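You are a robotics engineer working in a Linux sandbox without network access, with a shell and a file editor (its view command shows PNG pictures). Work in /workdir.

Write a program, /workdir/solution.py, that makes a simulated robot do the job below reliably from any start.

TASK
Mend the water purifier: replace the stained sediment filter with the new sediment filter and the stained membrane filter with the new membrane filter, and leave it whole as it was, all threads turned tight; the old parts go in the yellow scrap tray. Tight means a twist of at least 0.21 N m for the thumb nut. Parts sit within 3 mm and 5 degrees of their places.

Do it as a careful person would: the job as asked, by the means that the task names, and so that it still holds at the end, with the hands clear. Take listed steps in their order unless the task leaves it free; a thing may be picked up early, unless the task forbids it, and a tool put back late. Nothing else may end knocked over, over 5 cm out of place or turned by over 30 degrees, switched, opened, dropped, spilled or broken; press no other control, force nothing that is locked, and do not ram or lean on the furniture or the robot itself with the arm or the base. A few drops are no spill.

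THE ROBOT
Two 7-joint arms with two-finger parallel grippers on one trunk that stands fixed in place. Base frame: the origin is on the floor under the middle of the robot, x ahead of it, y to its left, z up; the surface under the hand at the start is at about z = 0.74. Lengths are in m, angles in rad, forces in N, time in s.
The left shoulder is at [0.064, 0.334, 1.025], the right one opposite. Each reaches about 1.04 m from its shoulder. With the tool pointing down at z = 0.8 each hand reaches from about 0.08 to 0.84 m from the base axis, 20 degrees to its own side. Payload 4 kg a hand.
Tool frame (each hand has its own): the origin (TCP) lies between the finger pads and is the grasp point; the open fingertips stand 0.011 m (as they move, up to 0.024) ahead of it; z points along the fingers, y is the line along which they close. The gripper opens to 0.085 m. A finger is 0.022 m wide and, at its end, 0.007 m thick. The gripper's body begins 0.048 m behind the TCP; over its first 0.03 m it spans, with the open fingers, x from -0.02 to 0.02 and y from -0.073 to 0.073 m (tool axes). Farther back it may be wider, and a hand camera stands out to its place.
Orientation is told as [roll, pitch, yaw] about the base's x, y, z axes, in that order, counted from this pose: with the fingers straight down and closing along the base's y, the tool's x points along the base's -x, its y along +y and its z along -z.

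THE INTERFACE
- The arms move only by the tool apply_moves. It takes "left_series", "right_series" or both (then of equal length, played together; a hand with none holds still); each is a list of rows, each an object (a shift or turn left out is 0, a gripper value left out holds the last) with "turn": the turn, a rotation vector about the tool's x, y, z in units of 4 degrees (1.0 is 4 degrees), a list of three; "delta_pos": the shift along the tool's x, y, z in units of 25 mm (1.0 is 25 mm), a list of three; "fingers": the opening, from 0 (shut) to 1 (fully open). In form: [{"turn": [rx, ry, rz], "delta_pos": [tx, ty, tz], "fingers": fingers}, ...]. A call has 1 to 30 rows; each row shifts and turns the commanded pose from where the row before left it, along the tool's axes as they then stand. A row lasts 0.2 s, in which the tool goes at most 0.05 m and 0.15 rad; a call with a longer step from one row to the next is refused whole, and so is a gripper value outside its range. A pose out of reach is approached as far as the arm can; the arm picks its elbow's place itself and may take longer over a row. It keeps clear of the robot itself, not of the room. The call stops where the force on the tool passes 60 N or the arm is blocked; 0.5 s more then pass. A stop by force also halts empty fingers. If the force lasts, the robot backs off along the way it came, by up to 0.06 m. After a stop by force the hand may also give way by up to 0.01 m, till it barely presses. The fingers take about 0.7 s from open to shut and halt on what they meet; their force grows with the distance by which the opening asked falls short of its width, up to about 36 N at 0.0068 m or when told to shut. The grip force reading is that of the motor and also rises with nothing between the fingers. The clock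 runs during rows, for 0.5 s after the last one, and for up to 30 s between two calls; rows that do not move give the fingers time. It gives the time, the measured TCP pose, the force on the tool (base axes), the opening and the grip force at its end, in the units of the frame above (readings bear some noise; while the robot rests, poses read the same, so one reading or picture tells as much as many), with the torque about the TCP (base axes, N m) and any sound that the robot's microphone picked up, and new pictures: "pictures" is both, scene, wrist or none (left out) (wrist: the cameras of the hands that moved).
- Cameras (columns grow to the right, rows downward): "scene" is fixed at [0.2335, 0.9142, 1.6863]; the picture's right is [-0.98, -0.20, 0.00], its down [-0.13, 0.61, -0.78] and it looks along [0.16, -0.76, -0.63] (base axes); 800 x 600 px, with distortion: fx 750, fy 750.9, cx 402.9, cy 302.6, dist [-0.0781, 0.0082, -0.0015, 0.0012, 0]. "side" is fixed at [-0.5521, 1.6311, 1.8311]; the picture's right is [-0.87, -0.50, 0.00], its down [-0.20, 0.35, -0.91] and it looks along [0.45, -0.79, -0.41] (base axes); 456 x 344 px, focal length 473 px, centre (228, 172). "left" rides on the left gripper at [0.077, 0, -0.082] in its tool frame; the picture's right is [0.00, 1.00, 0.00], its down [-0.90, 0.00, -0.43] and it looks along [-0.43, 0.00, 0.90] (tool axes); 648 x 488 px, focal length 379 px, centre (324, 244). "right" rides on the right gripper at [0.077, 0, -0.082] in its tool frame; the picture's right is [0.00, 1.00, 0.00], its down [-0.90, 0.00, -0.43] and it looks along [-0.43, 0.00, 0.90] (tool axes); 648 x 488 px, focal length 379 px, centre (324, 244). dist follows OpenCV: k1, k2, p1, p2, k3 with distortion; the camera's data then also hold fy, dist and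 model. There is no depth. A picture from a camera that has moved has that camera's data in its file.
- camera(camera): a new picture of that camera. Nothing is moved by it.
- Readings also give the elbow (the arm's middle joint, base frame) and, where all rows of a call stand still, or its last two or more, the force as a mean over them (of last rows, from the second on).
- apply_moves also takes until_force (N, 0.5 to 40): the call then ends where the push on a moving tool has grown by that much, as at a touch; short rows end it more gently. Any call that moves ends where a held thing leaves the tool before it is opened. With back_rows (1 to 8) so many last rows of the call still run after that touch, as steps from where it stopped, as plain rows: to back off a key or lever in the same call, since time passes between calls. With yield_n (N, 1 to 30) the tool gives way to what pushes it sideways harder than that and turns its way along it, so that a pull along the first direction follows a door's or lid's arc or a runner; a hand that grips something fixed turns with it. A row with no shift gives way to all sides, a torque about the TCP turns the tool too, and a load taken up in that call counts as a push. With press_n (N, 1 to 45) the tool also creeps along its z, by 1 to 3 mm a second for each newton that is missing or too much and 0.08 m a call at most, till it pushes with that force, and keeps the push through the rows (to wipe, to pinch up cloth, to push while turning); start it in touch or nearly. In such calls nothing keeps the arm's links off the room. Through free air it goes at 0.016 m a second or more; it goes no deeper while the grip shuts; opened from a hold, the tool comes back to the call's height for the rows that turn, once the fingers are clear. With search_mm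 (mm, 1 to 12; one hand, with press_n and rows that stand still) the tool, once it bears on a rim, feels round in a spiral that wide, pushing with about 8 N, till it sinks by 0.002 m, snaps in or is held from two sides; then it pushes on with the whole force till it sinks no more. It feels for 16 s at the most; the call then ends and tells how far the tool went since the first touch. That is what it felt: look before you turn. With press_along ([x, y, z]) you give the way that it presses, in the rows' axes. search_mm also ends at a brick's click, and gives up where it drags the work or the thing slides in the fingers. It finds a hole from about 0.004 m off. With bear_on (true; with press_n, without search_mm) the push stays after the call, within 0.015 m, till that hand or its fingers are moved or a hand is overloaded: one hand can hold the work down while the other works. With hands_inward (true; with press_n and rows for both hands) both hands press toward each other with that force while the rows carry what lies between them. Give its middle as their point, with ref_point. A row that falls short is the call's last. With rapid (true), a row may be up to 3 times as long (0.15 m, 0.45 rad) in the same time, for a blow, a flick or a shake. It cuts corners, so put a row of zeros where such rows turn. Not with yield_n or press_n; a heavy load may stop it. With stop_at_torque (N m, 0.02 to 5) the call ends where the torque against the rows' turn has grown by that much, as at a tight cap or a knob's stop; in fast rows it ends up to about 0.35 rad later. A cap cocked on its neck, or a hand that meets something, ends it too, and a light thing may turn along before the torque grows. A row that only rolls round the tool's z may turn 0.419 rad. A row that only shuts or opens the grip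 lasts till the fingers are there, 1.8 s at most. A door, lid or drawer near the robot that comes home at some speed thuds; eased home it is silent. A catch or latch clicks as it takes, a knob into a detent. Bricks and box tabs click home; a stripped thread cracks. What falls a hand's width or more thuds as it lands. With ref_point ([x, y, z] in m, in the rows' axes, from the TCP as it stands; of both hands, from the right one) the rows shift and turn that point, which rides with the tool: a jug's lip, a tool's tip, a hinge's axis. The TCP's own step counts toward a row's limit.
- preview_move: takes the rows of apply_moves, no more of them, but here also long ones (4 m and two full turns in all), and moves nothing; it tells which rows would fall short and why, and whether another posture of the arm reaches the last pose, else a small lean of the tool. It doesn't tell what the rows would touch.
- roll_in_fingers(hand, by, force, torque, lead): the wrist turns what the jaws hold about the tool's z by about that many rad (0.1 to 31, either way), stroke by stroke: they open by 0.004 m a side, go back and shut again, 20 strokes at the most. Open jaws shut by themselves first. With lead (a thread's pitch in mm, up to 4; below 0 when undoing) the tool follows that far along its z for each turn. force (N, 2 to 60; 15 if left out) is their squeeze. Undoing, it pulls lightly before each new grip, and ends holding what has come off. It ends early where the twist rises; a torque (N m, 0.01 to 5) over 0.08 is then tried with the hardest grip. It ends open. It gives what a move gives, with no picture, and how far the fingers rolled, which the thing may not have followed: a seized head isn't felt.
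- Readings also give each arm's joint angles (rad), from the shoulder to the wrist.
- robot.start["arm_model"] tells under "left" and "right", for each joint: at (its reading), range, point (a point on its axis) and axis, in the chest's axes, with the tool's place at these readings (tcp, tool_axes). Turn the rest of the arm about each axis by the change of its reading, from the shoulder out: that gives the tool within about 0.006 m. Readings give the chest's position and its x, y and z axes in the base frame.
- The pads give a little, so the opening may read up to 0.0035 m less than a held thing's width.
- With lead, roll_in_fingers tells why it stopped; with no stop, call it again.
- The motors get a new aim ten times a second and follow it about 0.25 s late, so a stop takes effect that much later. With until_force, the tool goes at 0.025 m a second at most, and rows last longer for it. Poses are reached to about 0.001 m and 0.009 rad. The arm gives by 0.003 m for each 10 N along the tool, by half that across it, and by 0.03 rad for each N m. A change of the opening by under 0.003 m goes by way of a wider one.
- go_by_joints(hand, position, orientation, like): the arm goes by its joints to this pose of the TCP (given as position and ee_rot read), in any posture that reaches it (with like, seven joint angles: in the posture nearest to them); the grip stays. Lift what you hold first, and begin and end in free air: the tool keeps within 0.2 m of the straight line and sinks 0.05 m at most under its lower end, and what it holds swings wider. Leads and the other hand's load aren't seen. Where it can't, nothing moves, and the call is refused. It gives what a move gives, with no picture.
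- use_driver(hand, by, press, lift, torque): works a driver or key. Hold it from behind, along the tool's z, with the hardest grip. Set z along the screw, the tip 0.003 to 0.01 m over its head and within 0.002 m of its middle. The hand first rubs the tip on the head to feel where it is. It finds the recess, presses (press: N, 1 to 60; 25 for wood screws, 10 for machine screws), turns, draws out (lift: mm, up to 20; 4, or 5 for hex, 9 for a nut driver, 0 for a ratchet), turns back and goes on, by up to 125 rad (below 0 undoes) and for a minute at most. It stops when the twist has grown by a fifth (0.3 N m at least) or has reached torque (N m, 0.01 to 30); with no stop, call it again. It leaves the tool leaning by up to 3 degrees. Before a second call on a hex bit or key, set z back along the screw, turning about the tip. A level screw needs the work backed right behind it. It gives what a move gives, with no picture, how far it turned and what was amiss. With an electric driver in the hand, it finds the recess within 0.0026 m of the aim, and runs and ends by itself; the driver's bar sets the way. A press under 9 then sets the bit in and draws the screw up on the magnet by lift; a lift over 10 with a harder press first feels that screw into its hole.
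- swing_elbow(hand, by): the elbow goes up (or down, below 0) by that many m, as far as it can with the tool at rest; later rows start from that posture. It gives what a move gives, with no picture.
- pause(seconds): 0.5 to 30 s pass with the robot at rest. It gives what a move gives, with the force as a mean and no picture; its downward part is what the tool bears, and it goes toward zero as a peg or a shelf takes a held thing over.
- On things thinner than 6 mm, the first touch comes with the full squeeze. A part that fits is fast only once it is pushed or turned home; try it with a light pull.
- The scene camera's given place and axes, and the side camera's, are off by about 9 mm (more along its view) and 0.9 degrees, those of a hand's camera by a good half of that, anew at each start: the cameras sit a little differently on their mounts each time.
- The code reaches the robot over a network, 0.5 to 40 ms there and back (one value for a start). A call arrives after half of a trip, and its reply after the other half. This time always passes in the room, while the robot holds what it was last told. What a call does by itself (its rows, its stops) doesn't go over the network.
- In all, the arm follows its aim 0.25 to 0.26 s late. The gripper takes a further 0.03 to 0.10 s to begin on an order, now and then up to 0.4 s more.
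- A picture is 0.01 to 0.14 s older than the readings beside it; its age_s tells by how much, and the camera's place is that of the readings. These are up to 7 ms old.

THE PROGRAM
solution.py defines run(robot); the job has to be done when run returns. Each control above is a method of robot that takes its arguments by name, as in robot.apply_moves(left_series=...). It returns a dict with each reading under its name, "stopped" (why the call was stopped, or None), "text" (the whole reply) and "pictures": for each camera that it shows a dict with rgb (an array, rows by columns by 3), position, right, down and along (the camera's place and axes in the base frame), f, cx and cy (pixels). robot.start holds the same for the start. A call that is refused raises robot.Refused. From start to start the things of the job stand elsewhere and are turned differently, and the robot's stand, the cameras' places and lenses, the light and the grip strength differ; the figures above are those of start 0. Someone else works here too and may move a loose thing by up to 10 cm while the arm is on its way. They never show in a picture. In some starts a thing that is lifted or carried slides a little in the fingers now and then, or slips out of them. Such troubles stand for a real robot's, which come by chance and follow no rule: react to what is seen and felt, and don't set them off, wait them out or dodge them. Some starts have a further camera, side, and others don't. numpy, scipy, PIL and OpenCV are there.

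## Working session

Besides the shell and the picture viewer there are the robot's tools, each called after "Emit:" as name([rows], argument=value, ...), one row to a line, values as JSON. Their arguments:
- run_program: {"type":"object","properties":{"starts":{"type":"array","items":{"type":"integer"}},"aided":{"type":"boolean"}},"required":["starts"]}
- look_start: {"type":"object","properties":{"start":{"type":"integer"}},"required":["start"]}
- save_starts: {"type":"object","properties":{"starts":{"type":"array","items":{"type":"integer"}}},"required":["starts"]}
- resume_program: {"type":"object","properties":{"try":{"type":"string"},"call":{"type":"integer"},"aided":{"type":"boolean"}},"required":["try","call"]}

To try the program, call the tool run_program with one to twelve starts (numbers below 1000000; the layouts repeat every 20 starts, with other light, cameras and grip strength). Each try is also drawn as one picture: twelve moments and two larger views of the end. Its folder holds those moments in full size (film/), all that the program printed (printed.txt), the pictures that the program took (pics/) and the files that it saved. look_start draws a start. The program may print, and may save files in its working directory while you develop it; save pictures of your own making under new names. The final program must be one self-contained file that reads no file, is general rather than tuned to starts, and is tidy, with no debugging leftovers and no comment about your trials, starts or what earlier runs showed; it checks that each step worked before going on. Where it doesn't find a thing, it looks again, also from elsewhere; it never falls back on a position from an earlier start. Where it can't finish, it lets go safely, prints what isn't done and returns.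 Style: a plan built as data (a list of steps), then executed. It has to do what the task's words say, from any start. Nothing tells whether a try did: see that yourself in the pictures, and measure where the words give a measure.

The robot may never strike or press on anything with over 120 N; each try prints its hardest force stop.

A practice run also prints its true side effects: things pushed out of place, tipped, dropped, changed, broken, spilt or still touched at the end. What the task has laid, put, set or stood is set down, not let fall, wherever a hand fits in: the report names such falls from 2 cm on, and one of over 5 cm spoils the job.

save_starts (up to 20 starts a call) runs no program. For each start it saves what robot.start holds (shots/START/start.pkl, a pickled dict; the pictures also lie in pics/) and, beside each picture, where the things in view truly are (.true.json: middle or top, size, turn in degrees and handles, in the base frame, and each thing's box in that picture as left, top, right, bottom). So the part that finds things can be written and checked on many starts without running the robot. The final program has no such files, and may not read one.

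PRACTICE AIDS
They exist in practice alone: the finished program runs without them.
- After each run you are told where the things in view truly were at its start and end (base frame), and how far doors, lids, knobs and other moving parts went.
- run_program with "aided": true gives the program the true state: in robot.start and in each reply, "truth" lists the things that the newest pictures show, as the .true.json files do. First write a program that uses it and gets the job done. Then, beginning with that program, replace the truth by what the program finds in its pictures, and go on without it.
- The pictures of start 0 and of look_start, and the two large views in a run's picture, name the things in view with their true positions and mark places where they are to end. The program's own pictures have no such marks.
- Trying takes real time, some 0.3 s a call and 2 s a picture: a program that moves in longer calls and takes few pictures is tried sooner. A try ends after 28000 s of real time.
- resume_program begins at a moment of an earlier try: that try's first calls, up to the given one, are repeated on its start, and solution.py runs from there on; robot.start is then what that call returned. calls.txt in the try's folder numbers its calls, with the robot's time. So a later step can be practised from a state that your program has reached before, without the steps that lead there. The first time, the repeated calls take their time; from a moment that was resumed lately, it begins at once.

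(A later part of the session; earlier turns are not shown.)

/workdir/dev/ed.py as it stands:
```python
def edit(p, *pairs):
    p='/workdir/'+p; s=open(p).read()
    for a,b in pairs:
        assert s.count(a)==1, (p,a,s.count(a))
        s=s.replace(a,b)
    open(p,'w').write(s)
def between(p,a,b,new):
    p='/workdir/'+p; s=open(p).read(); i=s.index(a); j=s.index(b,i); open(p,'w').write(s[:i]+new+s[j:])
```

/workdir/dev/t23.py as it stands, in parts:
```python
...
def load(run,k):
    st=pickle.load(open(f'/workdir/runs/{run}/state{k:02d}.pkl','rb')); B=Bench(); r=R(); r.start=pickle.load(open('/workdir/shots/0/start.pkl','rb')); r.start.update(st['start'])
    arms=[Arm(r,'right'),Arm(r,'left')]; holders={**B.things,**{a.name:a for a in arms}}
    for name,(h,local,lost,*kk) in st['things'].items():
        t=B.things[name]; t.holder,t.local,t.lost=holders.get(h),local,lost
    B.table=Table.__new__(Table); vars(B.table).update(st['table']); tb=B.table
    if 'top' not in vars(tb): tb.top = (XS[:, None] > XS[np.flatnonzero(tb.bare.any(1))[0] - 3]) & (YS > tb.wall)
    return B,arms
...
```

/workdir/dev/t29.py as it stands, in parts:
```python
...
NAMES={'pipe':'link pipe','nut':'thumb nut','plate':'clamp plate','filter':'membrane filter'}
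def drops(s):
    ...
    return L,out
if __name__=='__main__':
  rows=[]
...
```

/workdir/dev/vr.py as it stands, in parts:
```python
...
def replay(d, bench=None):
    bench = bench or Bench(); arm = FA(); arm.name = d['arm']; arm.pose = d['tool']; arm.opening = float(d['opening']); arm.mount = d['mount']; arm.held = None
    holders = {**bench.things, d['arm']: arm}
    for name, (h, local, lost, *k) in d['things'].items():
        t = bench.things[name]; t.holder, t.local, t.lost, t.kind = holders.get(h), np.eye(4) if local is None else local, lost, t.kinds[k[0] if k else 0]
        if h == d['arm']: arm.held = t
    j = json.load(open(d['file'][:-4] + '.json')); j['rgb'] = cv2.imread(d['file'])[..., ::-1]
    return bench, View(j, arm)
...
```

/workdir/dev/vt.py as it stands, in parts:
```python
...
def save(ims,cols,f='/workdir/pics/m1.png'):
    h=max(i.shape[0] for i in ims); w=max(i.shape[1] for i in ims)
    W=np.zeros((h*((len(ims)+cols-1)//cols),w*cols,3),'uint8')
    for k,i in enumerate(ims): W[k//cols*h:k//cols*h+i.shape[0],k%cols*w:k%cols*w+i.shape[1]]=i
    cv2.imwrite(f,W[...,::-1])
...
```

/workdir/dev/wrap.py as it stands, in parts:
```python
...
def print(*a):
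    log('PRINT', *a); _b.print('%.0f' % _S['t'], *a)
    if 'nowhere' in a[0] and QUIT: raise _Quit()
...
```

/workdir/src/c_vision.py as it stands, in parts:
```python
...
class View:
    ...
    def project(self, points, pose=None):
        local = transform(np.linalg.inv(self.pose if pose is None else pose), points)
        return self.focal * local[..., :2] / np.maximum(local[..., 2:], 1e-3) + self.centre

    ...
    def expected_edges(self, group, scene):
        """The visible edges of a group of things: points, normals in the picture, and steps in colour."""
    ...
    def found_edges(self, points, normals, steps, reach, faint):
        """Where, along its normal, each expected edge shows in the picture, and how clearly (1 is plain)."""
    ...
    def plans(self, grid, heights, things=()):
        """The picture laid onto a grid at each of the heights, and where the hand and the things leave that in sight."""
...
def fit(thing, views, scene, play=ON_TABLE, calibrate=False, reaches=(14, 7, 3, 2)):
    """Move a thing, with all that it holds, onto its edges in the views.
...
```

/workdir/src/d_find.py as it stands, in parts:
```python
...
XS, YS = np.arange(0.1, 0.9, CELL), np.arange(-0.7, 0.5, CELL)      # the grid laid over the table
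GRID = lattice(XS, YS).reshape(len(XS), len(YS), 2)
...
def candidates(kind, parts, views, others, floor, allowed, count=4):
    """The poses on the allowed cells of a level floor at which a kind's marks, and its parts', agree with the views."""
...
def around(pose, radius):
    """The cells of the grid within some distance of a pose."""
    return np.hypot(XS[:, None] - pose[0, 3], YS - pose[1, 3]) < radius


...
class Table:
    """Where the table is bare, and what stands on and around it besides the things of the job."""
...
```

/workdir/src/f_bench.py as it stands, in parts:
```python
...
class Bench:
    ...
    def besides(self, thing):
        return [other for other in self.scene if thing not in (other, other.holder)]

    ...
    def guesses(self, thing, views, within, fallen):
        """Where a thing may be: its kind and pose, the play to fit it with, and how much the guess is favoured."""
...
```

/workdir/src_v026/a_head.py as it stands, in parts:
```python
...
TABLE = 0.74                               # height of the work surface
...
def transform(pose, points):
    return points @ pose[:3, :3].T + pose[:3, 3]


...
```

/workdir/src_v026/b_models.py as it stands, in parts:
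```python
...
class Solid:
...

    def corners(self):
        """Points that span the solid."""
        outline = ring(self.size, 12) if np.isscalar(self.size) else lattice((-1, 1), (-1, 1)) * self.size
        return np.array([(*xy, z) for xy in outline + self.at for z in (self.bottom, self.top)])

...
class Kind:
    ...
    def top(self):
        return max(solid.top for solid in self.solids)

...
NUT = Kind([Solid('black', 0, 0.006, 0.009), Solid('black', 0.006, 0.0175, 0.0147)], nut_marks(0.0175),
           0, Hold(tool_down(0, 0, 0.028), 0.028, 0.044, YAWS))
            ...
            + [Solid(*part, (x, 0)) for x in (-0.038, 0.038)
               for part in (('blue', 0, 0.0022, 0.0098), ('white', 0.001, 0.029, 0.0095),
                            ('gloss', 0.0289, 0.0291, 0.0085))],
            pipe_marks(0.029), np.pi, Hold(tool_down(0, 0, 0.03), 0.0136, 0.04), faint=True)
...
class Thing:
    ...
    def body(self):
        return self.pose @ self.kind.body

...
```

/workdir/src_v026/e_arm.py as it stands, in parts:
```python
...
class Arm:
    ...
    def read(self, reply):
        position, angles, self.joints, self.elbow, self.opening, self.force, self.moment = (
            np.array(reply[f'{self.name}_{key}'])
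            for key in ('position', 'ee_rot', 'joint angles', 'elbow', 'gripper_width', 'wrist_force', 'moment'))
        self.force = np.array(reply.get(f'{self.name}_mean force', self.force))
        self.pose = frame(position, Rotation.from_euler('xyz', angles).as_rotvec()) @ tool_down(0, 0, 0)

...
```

View /workdir/pics/m1.png

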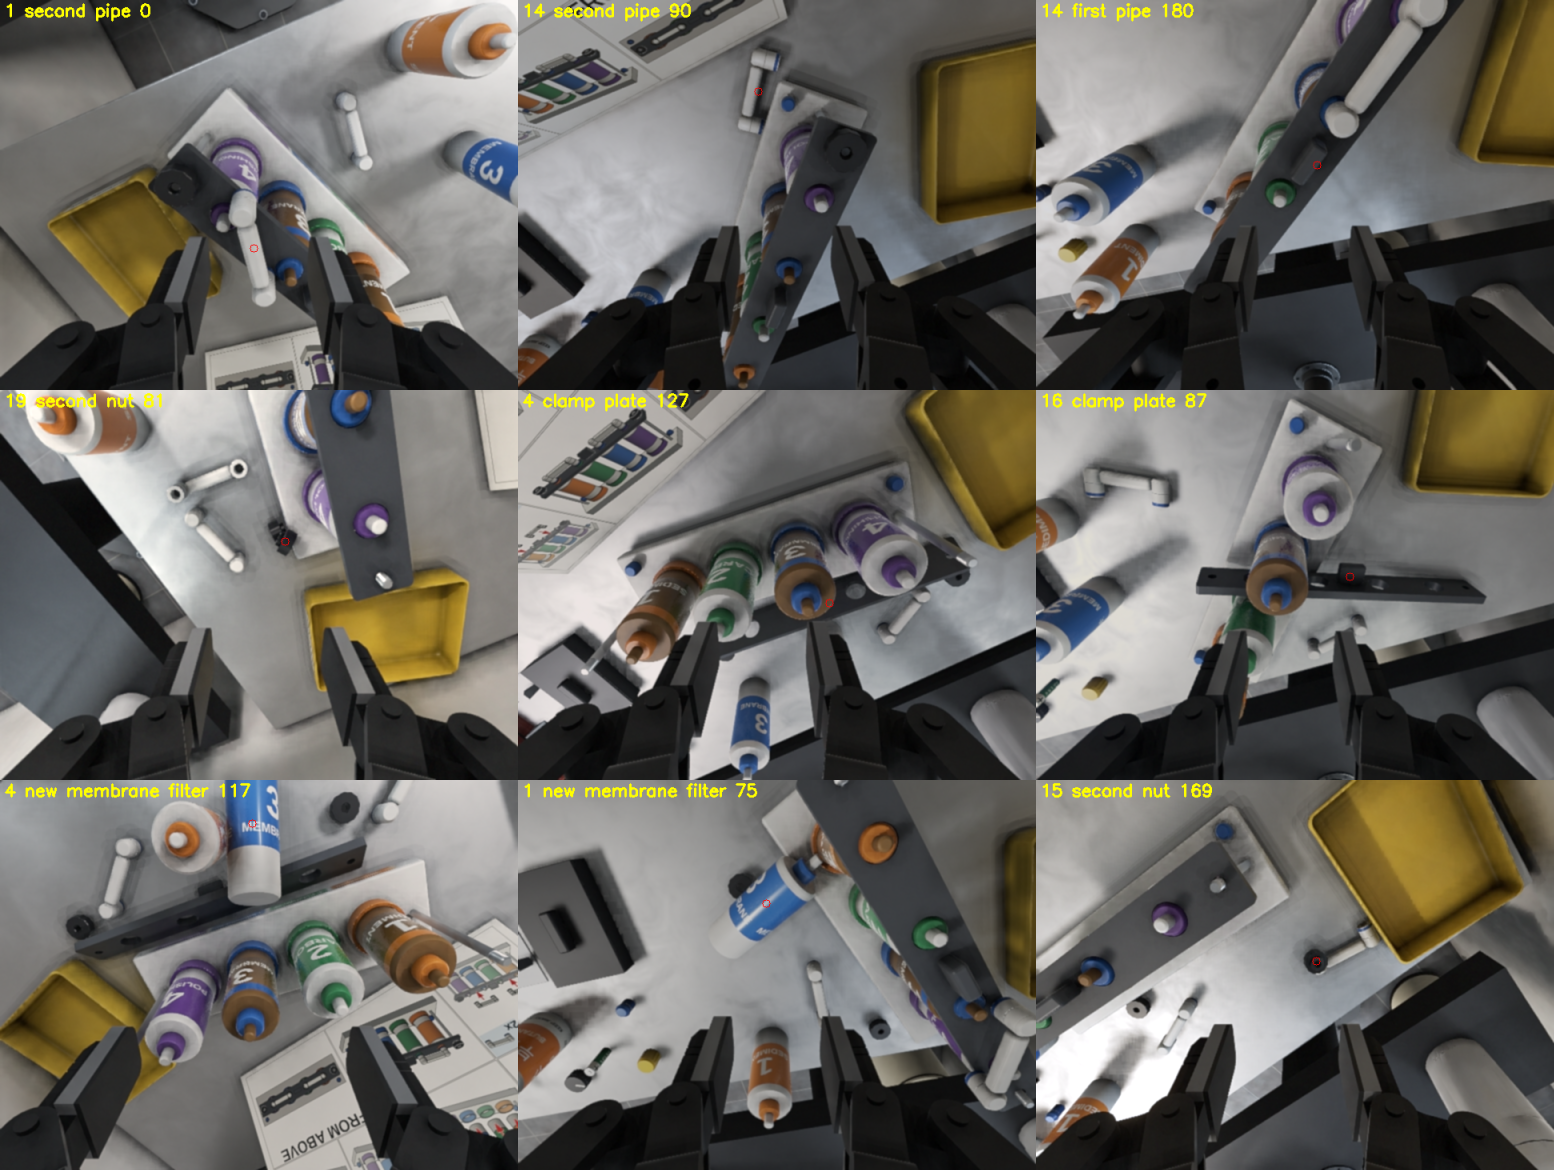

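```bash
cd /workdir; python3 - <<'E'
exec(open('dev/ed.py').read())
edit('src/b_models.py',
("""    def corners(self):
        \"\"\"Points that span the solid.\"\"\"
""","""    def contains(self, points):
        x, y, z = (points - (*self.at, 0)).T
        within = np.hypot(x, y) < self.size if np.isscalar(self.size) else (np.abs(np.c_[x, y]) < self.size).all(1)
        for at, radius in self.holes:
            within &= np.hypot(x - at, y) > radius
        return within & (self.bottom < z) & (z < self.top)

    def corners(self):
        \"\"\"Points that span the solid.\"\"\"
"""),
("""for part in (('blue', 0, 0.0022, 0.0098), ('white', 0.001, 0.029, 0.0095),
                            ('gloss', 0.0289, 0.0291, 0.0085))],""","""for part in (('blue', 0, 0.0022, 0.0098), ('white', 0.001, 0.029, 0.0095),
                            ('gloss', 0.0289, 0.0291, 0.0085))],"""))
E
cat > dev/t30.py <<'E'
exec(open('/workdir/dev/t29.py').read().split("if __name__")[0])
def overlap(thing, others):
    pts=np.concatenate([0.5*(c:=s.corners())+0.5*c.mean(0) for s in thing.kind.solids]); pts=transform(thing.body,pts)
    hit=pts[:,2]<TABLE-0.002
    for o in others:
        q=transform(np.linalg.inv(o.body),pts)
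        for s in o.kind.solids: hit|=s.contains(q)
    return hit.mean()
def feats(thing,views,b,known):
    per=[];tot=nov=exp=0
    for v,K in zip(views,known):
        p,n,st=v.expected_edges([thing],b.scene)
        if len(p)<5: continue
        px=v.project(p); f,c=v.found_edges(p,n,st,2,thing.kind.faint)
        w=np.minimum(np.linalg.norm(st,axis=1),0.8); ok=np.minimum(c,1)*(np.linalg.norm(f-px,axis=1)<1.5)
        d=np.linalg.norm(px[:,None]-K[0][None],axis=2); par=np.abs(n@K[1].T)>0.9
        across=np.abs(((px[:,None]-K[0][None])*K[1][None]).sum(2))
        old=((d<5)&par&(across<3)).any(1)
        per.append((w@ok)/w.sum()); tot+=w@ok; nov+=(w*~old)@ok; exp+=w.sum()
    return per,tot,nov,exp
R=[]
for s in map(int,sys.argv[1:]):
    L,out=drops(s); st=pickle.load(open(f'/workdir/runs/026_start{s}/state01.pkl','rb')); found={}
    for name,at,ks,x in out:
        views=[replay(L[k])[1] for k in ks]; b,_=replay(L[ks[0]])
        b.table=Table.__new__(Table); vars(b.table).update(st['table'])
        for nm,(k,loc) in found.items():
            t=b.things[nm]; t.kind,t.local,t.lost,t.holder=t.kinds[k],loc,False,None
        thing=b.things[name]; others=b.besides(thing); thing.lost=False
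        known=[]
        for v in views:
            p,n,_=v.expected_edges(others,others); known.append((v.project(p),n))
        truths=[y for k in ks for y in L[k]['truth'] if y['name']==NAMES[name.split()[-1]]]
        best=0
        for thing.kind,thing.local,play,favour in b.guesses(thing,views,0.2,True):
            sup=fit(thing,views,b.scene,play)
            if sup<0.2: continue
            c=transform(thing.body,(thing.kind.solids[0].corners().mean(0)*(1,1,0)+(0,0,thing.kind.top/2))*(0,0,1))
            e=np.linalg.norm(c-x['centre']) if x else 9; tilt=np.degrees(np.arccos(np.clip(thing.body[2,2],-1,1)))
            eo=min([np.linalg.norm(c-y['centre']) for y in truths]+[9])
            good=e<0.006 and abs(tilt-x['tilt'])<25
            per,tot,nov,exp=feats(thing,views,b,known)
            R.append(dict(s=s,name=name,k=thing.kinds.index(thing.kind),favour=favour,sup=sup,e=e,eo=eo,good=good,per=per,tot=tot,nov=nov,exp=exp,ov=overlap(thing,others),tilt=tilt,true=x and x['tilt'],at=c))
            if good and sup>best: best=sup; found[name]=(thing.kinds.index(thing.kind),thing.local)
        print(s,name,'true tilt',x and x['tilt'],'best true %.2f'%best,flush=True)
pickle.dump(R,open(f'/workdir/dev/feat{sys.argv[1]}.pkl','wb'))
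E
export OMP_NUM_THREADS=1; time (python3 dev/t30.py 1 4 7 10 > /tmp/a.txt 2>&1 & python3 dev/t30.py 14 15 16 19 > /tmp/b.txt 2>&1; wait); cat /tmp/a.txt /tmp/b.txt
```

```text
Still running in the background as job /tmp/bash_jobs.1000/dc6194e515c0 (pid 7320).
```

```bash
cd /workdir; cat /tmp/a.txt /tmp/b.txt | awk '{printf "%s | ", $0} END {print ""}' | sed 's/true tilt/t/g; s/best true/->/g'; python3 - <<'E'
import pickle,numpy as np
np.set_printoptions(precision=2,suppress=True)
R=pickle.load(open('/workdir/dev/feat1.pkl','rb'))+pickle.load(open('/workdir/dev/feat14.pkl','rb'))
def show(r): print(r['s'],r['name'],"'"*r['k'],r['favour'],'sup %.2f'%r['sup'],'e %.3f eo %.3f'%(r['e'],r['eo']),np.array(r['per']),'tot %.0f nov %.0f exp %.0f ov %.2f tilt %.0f/%s'%(r['tot'],r['nov'],r['exp'],r['ov'],r['tilt'],r['true']))
for w in ('pipe','nut','plate','filter'):
    G={}
    for r in R:
        if w in r['name'] and r['good'] and r['sup']>G.get((r['s'],r['name']),{'sup':0})['sup']: G[r['s'],r['name']]=r
    print('==',w,'true: worst')
    for r in sorted(G.values(),key=lambda r:r['sup'])[:3]: show(r)
    print('  false: best with no overlap')
    for r in sorted([r for r in R if w in r['name'] and r['eo']>0.02 and r['ov']<0.05],key=lambda r:-r['sup'])[:5]: show(r)
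E
```

```text
1 first pipe t 0 -> 0.64 | 1 second pipe t 0 -> 0.67 | 1 first nut t 0 -> 1.00 | 1 second nut t 0 -> 0.98 | 1 new membrane filter t 75 -> 0.66 | 4 first pipe t 0 -> 0.80 | 4 second pipe t 0 -> 0.75 | 4 first nut t 0 -> 1.00 | 4 second nut t 0 -> 0.85 | 4 clamp plate t 127 -> 0.00 | 4 new membrane filter t 117 -> 0.00 | 7 first pipe t 90 -> 0.00 | 7 second pipe t 0 -> 0.62 | 7 first nut t 0 -> 0.77 | 7 second nut t 0 -> 0.99 | 7 clamp plate t 0 -> 0.55 | 7 new membrane filter t 90 -> 0.00 | 10 first pipe t 0 -> 0.79 | 10 second pipe t 0 -> 0.78 | 10 first nut t 0 -> 0.99 | 10 second nut t 0 -> 0.97 | 10 clamp plate t 6 -> 0.90 | 10 new membrane filter t 0 -> 0.83 | 14 first pipe t 180 -> 0.00 | 14 second pipe t 90 -> 0.00 | 14 first nut t 0 -> 1.00 | 14 second nut t 0 -> 0.00 | 14 clamp plate t 127 -> 0.00 | 14 new membrane filter t 90 -> 0.62 | 15 first pipe t 0 -> 0.74 | 15 second pipe t 90 -> 0.70 | 15 first nut t 0 -> 0.93 | 15 second nut t 169 -> 0.93 | 15 clamp plate t 123 -> 0.00 | 15 new membrane filter t 90 -> 0.66 | 16 first pipe t 0 -> 0.75 | 16 second pipe t 90 -> 0.00 | 16 first nut t 90 -> 0.00 | 16 second nut t 180 -> 0.96 | 16 clamp plate t 87 -> 0.00 | 16 new membrane filter t 100 -> 0.00 | 19 first pipe t 0 -> 0.69 | 19 second pipe t 180 -> 0.00 | 19 first nut t 90 -> 0.00 | 19 second nut t 81 -> 0.76 | 19 clamp plate t 9 -> 0.88 | 19 new membrane filter t 90 -> 0.60 | 
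== pipe true: worst
7 second pipe  0.0 sup 0.62 e 0.001 eo 0.001 [0.75 0.77 0.78] tot 109 nov 109 exp 143 ov 0.00 tilt 0/0
1 first pipe  0.0 sup 0.64 e 0.001 eo 0.001 [0.86 0.81 0.55] tot 111 nov 111 exp 150 ov 0.00 tilt 0/0
1 second pipe  -0.15 sup 0.67 e 0.000 eo 0.000 [0.85 0.83 0.83] tot 158 nov 140 exp 188 ov 0.00 tilt 1/0
  false: best with no overlap
16 second pipe  -0.15 sup 0.51 e 0.254 eo 0.191 [0.73] tot 14 nov 2 exp 20 ov 0.00 tilt 5/90
4 first pipe  -0.15 sup 0.45 e 0.112 eo 0.112 [0.63 0.21 0.52] tot 22 nov 3 exp 42 ov 0.00 tilt 9/0
10 second pipe  0.0 sup 0.44 e 0.020 eo 0.020 [0.45 0.45 0.61] tot 73 nov 73 exp 146 ov 0.00 tilt 0/0
14 second pipe  -0.15 sup 0.40 e 0.170 eo 0.084 [0.68] tot 19 nov 8 exp 28 ov 0.00 tilt 3/90
16 first pipe  -0.15 sup 0.35 e 0.180 eo 0.170 [0.26 0.58] tot 13 nov 3 exp 28 ov 0.00 tilt 7/0
== nut true: worst
19 second nut ' -0.15 sup 0.76 e 0.001 eo 0.001 [0.59 0.77 1.  ] tot 40 nov 40 exp 52 ov 0.00 tilt 83/81
7 first nut  -0.15 sup 0.77 e 0.001 eo 0.001 [0.66 0.69 0.92] tot 30 nov 28 exp 38 ov 0.00 tilt 4/0
4 second nut  0.0 sup 0.85 e 0.000 eo 0.000 [0.86 0.9  0.95] tot 43 nov 42 exp 47 ov 0.00 tilt 0/0
  false: best with no overlap
15 second nut ' -0.15 sup 0.60 e 0.109 eo 0.109 [0.58 0.62 0.51] tot 14 nov 5 exp 25 ov 0.00 tilt 76/169
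19 first nut ' -0.15 sup 0.58 e 0.118 eo 0.118 [0.64] tot 8 nov 3 exp 13 ov 0.00 tilt 84/90
7 first nut ' -0.15 sup 0.54 e 0.044 eo 0.044 [0.49 0.65 0.55] tot 26 nov 14 exp 44 ov 0.00 tilt 111/0
10 second nut ' -0.15 sup 0.50 e 0.298 eo 0.298 [0.46 0.7 ] tot 7 nov 0 exp 15 ov 0.00 tilt 95/0
15 second nut '' -0.15 sup 0.49 e 0.111 eo 0.111 [0.51 0.69 0.56] tot 14 nov 6 exp 25 ov 0.00 tilt 168/169
== plate true: worst
7 clamp plate  0.0 sup 0.55 e 0.001 eo 0.001 [0.51 0.54 0.54] tot 104 nov 104 exp 195 ov 0.00 tilt 0/0
19 clamp plate  -0.15 sup 0.88 e 0.001 eo 0.001 [0.86 0.86 0.95] tot 269 nov 264 exp 302 ov 0.00 tilt 9/9
10 clamp plate  -0.15 sup 0.90 e 0.001 eo 0.001 [0.92 0.87 0.95] tot 224 nov 222 exp 245 ov 0.00 tilt 6/6
  false: best with no overlap
10 clamp plate  -0.1 sup 0.27 e 0.201 eo 0.201 [0.32 0.24 0.31] tot 44 nov 23 exp 147 ov 0.00 tilt 2/6
10 clamp plate  0.0 sup 0.27 e 0.031 eo 0.031 [0.5  0.18 0.18] tot 64 nov 64 exp 227 ov 0.00 tilt 0/6
15 clamp plate  -0.15 sup 0.26 e 0.229 eo 0.229 [0.05 0.44 0.15] tot 49 nov 48 exp 224 ov 0.00 tilt 14/123
14 clamp plate  -0.1 sup 0.26 e 0.305 eo 0.305 [0.25 0.17 0.42] tot 67 nov 23 exp 235 ov 0.00 tilt 16/127
19 clamp plate  0.0 sup 0.24 e 0.125 eo 0.125 [0.17 0.37 0.22] tot 64 nov 64 exp 252 ov 0.00 tilt 0/9
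== filter true: worst
19 new membrane filter ' 0.0 sup 0.60 e 0.002 eo 0.002 [0.67 0.71 0.58] tot 71 nov 71 exp 109 ov 0.00 tilt 90/90
14 new membrane filter ' 0.0 sup 0.62 e 0.002 eo 0.002 [0.77 0.79 0.58] tot 105 nov 105 exp 150 ov 0.00 tilt 90/90
15 new membrane filter ' 0.0 sup 0.66 e 0.001 eo 0.001 [0.72 0.73 0.67] tot 80 nov 80 exp 111 ov 0.00 tilt 90/90
  false: best with no overlap
1 new membrane filter  -0.1 sup 0.24 e 0.196 eo 0.196 [0.53 0.3  0.17] tot 50 nov 49 exp 158 ov 0.00 tilt 3/75
16 new membrane filter ' 0.0 sup 0.23 e 0.030 eo 0.030 [0.26 0.29 0.14] tot 34 nov 34 exp 149 ov 0.00 tilt 90/100
15 new membrane filter ' 0.0 sup 0.23 e 0.028 eo 0.028 [0.27 0.3  0.15] tot 28 nov 28 exp 104 ov 0.02 tilt 90/90
4 new membrane filter ' -0.15 sup 0.22 e 0.272 eo 0.272 [0.26 0.19 0.2 ] tot 13 nov 6 exp 64 ov 0.00 tilt 79/117
7 new membrane filter  -0.15 sup 0.21 e 0.262 eo 0.262 [0.25 0.25 0.13] tot 18 nov 16 exp 80 ov 0.00 tilt 6/90
```

```bash
cd /workdir; cat > /tmp/q.py <<'E'
exec(open('/workdir/dev/t29.py').read().split("if __name__")[0])
np.set_printoptions(precision=2,suppress=True)
R=pickle.load(open('/workdir/dev/feat1.pkl','rb'))+pickle.load(open('/workdir/dev/feat14.pkl','rb'))
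def show(r): print(' ',r['s'],r['name'],"'"*r['k'],r['favour'],'sup %.2f'%r['sup'],'e %.3f eo %.3f'%(r['e'],r['eo']),np.array(r['per']),'tot %.0f nov %.0f exp %.0f ov %.2f tilt %.0f/%s'%(r['tot'],r['nov'],r['exp'],r['ov'],r['tilt'],r['true']))
print('false by novelty alone')
for r in sorted([r for r in R if r['eo']>0.025 and r['exp']>0],key=lambda r:-r['nov']/max(r['exp'],20))[:6]: show(r)
ims=[]
for s,name in ((7,'first pipe'),(14,'second pipe'),(14,'second nut'),(16,'second pipe'),(19,'second pipe'),(19,'first nut'),(16,'new membrane filter'),(7,'new membrane filter')):
    L,out=drops(s); _,at,ks,x=[o for o in out if o[0]==name][0]
    print(s,name,[replay(L[k])[1].project(np.array(x['centre'])).astype(int) for k in ks])
    for r in sorted([r for r in R if r['s']==s and r['name']==name and r['e']<0.03],key=lambda r:-r['sup'])[:2]: show(r)
E
python3 /tmp/q.py
```

```text
false by novelty alone
  14 second nut ' -0.15 sup 0.27 e 0.136 eo 0.136 [0.61] tot 13 nov 13 exp 22 ov 0.00 tilt 104/0
  10 first nut '' 0.0 sup 0.44 e 0.150 eo 0.150 [0.64 0.62 0.5 ] tot 10 nov 10 exp 16 ov 1.00 tilt 180/0
  14 second pipe  0.0 sup 0.96 e 0.220 eo 0.032 [1.] tot 20 nov 10 exp 20 ov 0.94 tilt 0/90
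  14 second nut ' 0.0 sup 0.46 e 0.123 eo 0.123 [0.2  0.64 0.45] tot 11 nov 11 exp 24 ov 0.27 tilt 90/0
  14 second pipe ' 0.0 sup 0.22 e 0.025 eo 0.025 [0.47 0.47 0.43] tot 47 nov 47 exp 104 ov 0.00 tilt 90/90
  7 clamp plate  0.0 sup 0.20 e 0.049 eo 0.049 [0.35 0.54 0.39] tot 86 nov 86 exp 200 ov 0.00 tilt 0/0
7 first pipe [array([247, 149]), array([259, 283]), array([394, 279])]
  7 first pipe  0.0 sup 0.34 e 0.011 eo 0.011 [0.54 0.3  0.1 ] tot 46 nov 46 exp 135 ov 0.00 tilt 0/90
  7 first pipe ' 0.0 sup 0.29 e 0.014 eo 0.014 [0.54 0.54 0.51] tot 58 nov 58 exp 108 ov 0.00 tilt 90/90
14 second pipe [array([341, 296]), array([424, 195]), array([300, 114])]
  14 second pipe ' 0.0 sup 0.41 e 0.015 eo 0.015 [0.56 0.56 0.62] tot 61 nov 60 exp 105 ov 0.00 tilt 90/90
  14 second pipe '' 0.0 sup 0.32 e 0.021 eo 0.021 [0.4  0.48 0.39] tot 42 nov 42 exp 98 ov 0.00 tilt 180/90
14 second nut [array([326, 215]), array([326, 213]), array([325, 214])]
16 second pipe [array([479, 228]), array([327,  36]), array([159, 221])]
  16 second pipe ' 0.0 sup 0.37 e 0.016 eo 0.016 [0.41 0.77 0.31] tot 47 nov 47 exp 98 ov 0.00 tilt 90/90
  16 second pipe '' 0.0 sup 0.35 e 0.010 eo 0.010 [0.27 0.86 0.25] tot 36 nov 36 exp 88 ov 0.00 tilt 180/90
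19 second pipe [array([321, 108]), array([220, 225]), array([332, 308])]
  19 second pipe '' 0.0 sup 0.43 e 0.017 eo 0.017 [0.56 0.39 0.53] tot 42 nov 42 exp 86 ov 0.00 tilt 180/180
  19 second pipe ' 0.0 sup 0.25 e 0.022 eo 0.022 [0.49 0.35 0.33] tot 39 nov 37 exp 92 ov 0.00 tilt 90/180
19 first nut [array([311, 275]), array([388, 229]), array([335, 153])]
  19 first nut  0.0 sup 0.58 e 0.005 eo 0.005 [0.7  0.48 0.63] tot 20 nov 20 exp 33 ov 0.00 tilt 0/90
  19 first nut ' 0.0 sup 0.40 e 0.009 eo 0.009 [0.19 0.5  0.55] tot 11 nov 11 exp 26 ov 0.29 tilt 90/90
16 new membrane filter [array([445, 278]), array([384,  83]), array([175, 180])]
  16 new membrane filter ' 0.0 sup 0.41 e 0.009 eo 0.009 [0.25 0.52 0.35] tot 56 nov 56 exp 136 ov 0.00 tilt 90/100
  16 new membrane filter ' 0.0 sup 0.23 e 0.030 eo 0.030 [0.26 0.29 0.14] tot 34 nov 34 exp 149 ov 0.00 tilt 90/100
7 new membrane filter [array([555,  71]), array([137,   7]), array([170, 349])]
```

```bash
cd /workdir; cat > /tmp/q.py <<'E'
exec(open('/workdir/dev/t29.py').read().split("if __name__")[0])
ims=[]
for s,name in ((7,'first pipe'),(14,'second pipe'),(14,'second nut'),(16,'second pipe'),(19,'second pipe'),(19,'first nut')):
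    L,out=drops(s); _,at,ks,x=[o for o in out if o[0]==name][0]
    for k in ks:
        v=replay(L[k])[1]; p=v.project(np.array(x['centre']))
        im=cv2.getRectSubPix((255*(v.image/1.15).clip(0,1)**0.8).astype('uint8'),(130,130),tuple(map(float,p))); ims.append(cv2.resize(im,None,fx=2,fy=2,interpolation=cv2.INTER_CUBIC))
    if 'nut' in name: print(x, L[ks[0]]['things'][name][1][:3,3])
save(ims,6)
E
python3 /tmp/q.py
```

```text
{'name': 'thumb nut', 'centre': [0.559, -0.024, 0.749], 'size': [0.03, 0.03, 0.018], 'yaw': 58.0, 'tilt': 0, 'foot_top_z': [0.74, 0.758]} [ 0.6 -0.   0.8]
{'name': 'thumb nut', 'centre': [0.42, -0.167, 0.754], 'size': [0.03, 0.03, 0.018], 'yaw': 86.0, 'tilt': 90, 'foot_top_z': [0.734, 0.773]} [ 0.4 -0.1  0.8]
```

View /workdir/pics/m1.png

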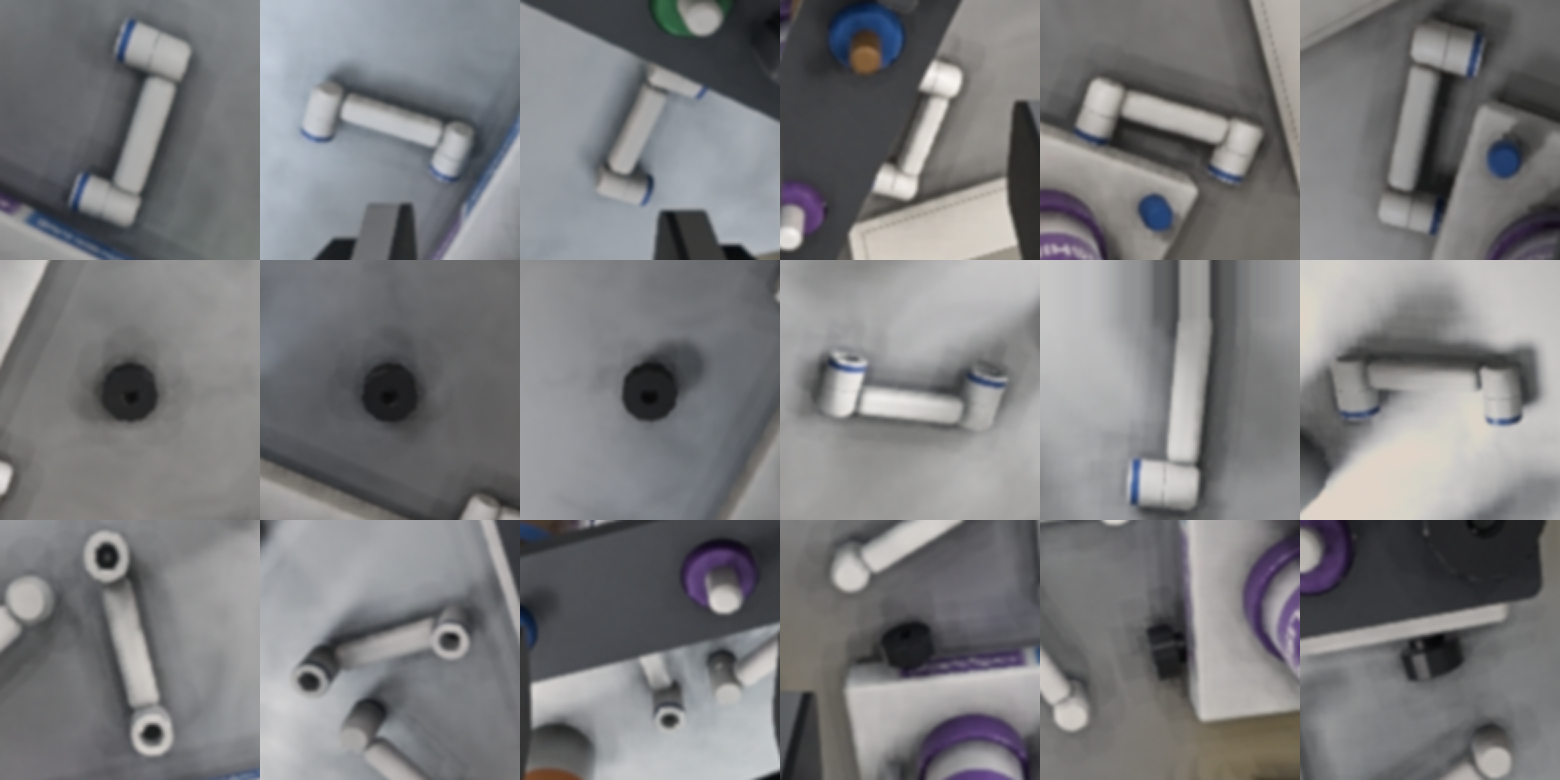

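```bash
cd /workdir; cat > /tmp/q.py <<'E'
exec(open('/workdir/dev/t29.py').read().split("if __name__")[0])
s,name=14,'second nut'
L,out=drops(s); _,at,ks,x=[o for o in out if o[0]==name][0]
views=[replay(L[k])[1] for k in ks]; b,_=replay(L[ks[0]]); st=pickle.load(open(f'/workdir/runs/026_start{s}/state01.pkl','rb'))
b.table=Table.__new__(Table); vars(b.table).update(st['table']); t=b.things[name]
i,j=np.argmin(abs(XS-0.559)),np.argmin(abs(YS+0.024)); print(b.table.top[i,j], t.local[:3,3]*1000)
for p in candidates(NUT,[],views,b.besides(t),TABLE,around(t.local,0.2)&b.table.top): print(p[:3,3]*1000)
for v in views:
    (c,seen),=v.plans(GRID,[0.7575],b.besides(t)); print(seen[i,j],(c.max(2)[i,j-10:j+11:2]*100).astype(int))
E
python3 /tmp/q.py
```

```text
True [558.5 -25.3 849.2]
[ 652. -148.  740.]
[ 649. -178.  740.]
[ 610. -160.  740.]
[ 589. -139.  740.]
True [42 34 29 11 11  4  9 11 35 44 47]
True [30 27 21  8  9  3  8  8 11 29 33]
True [36 28 23  9  9  2  6 11 50 55 56]
```

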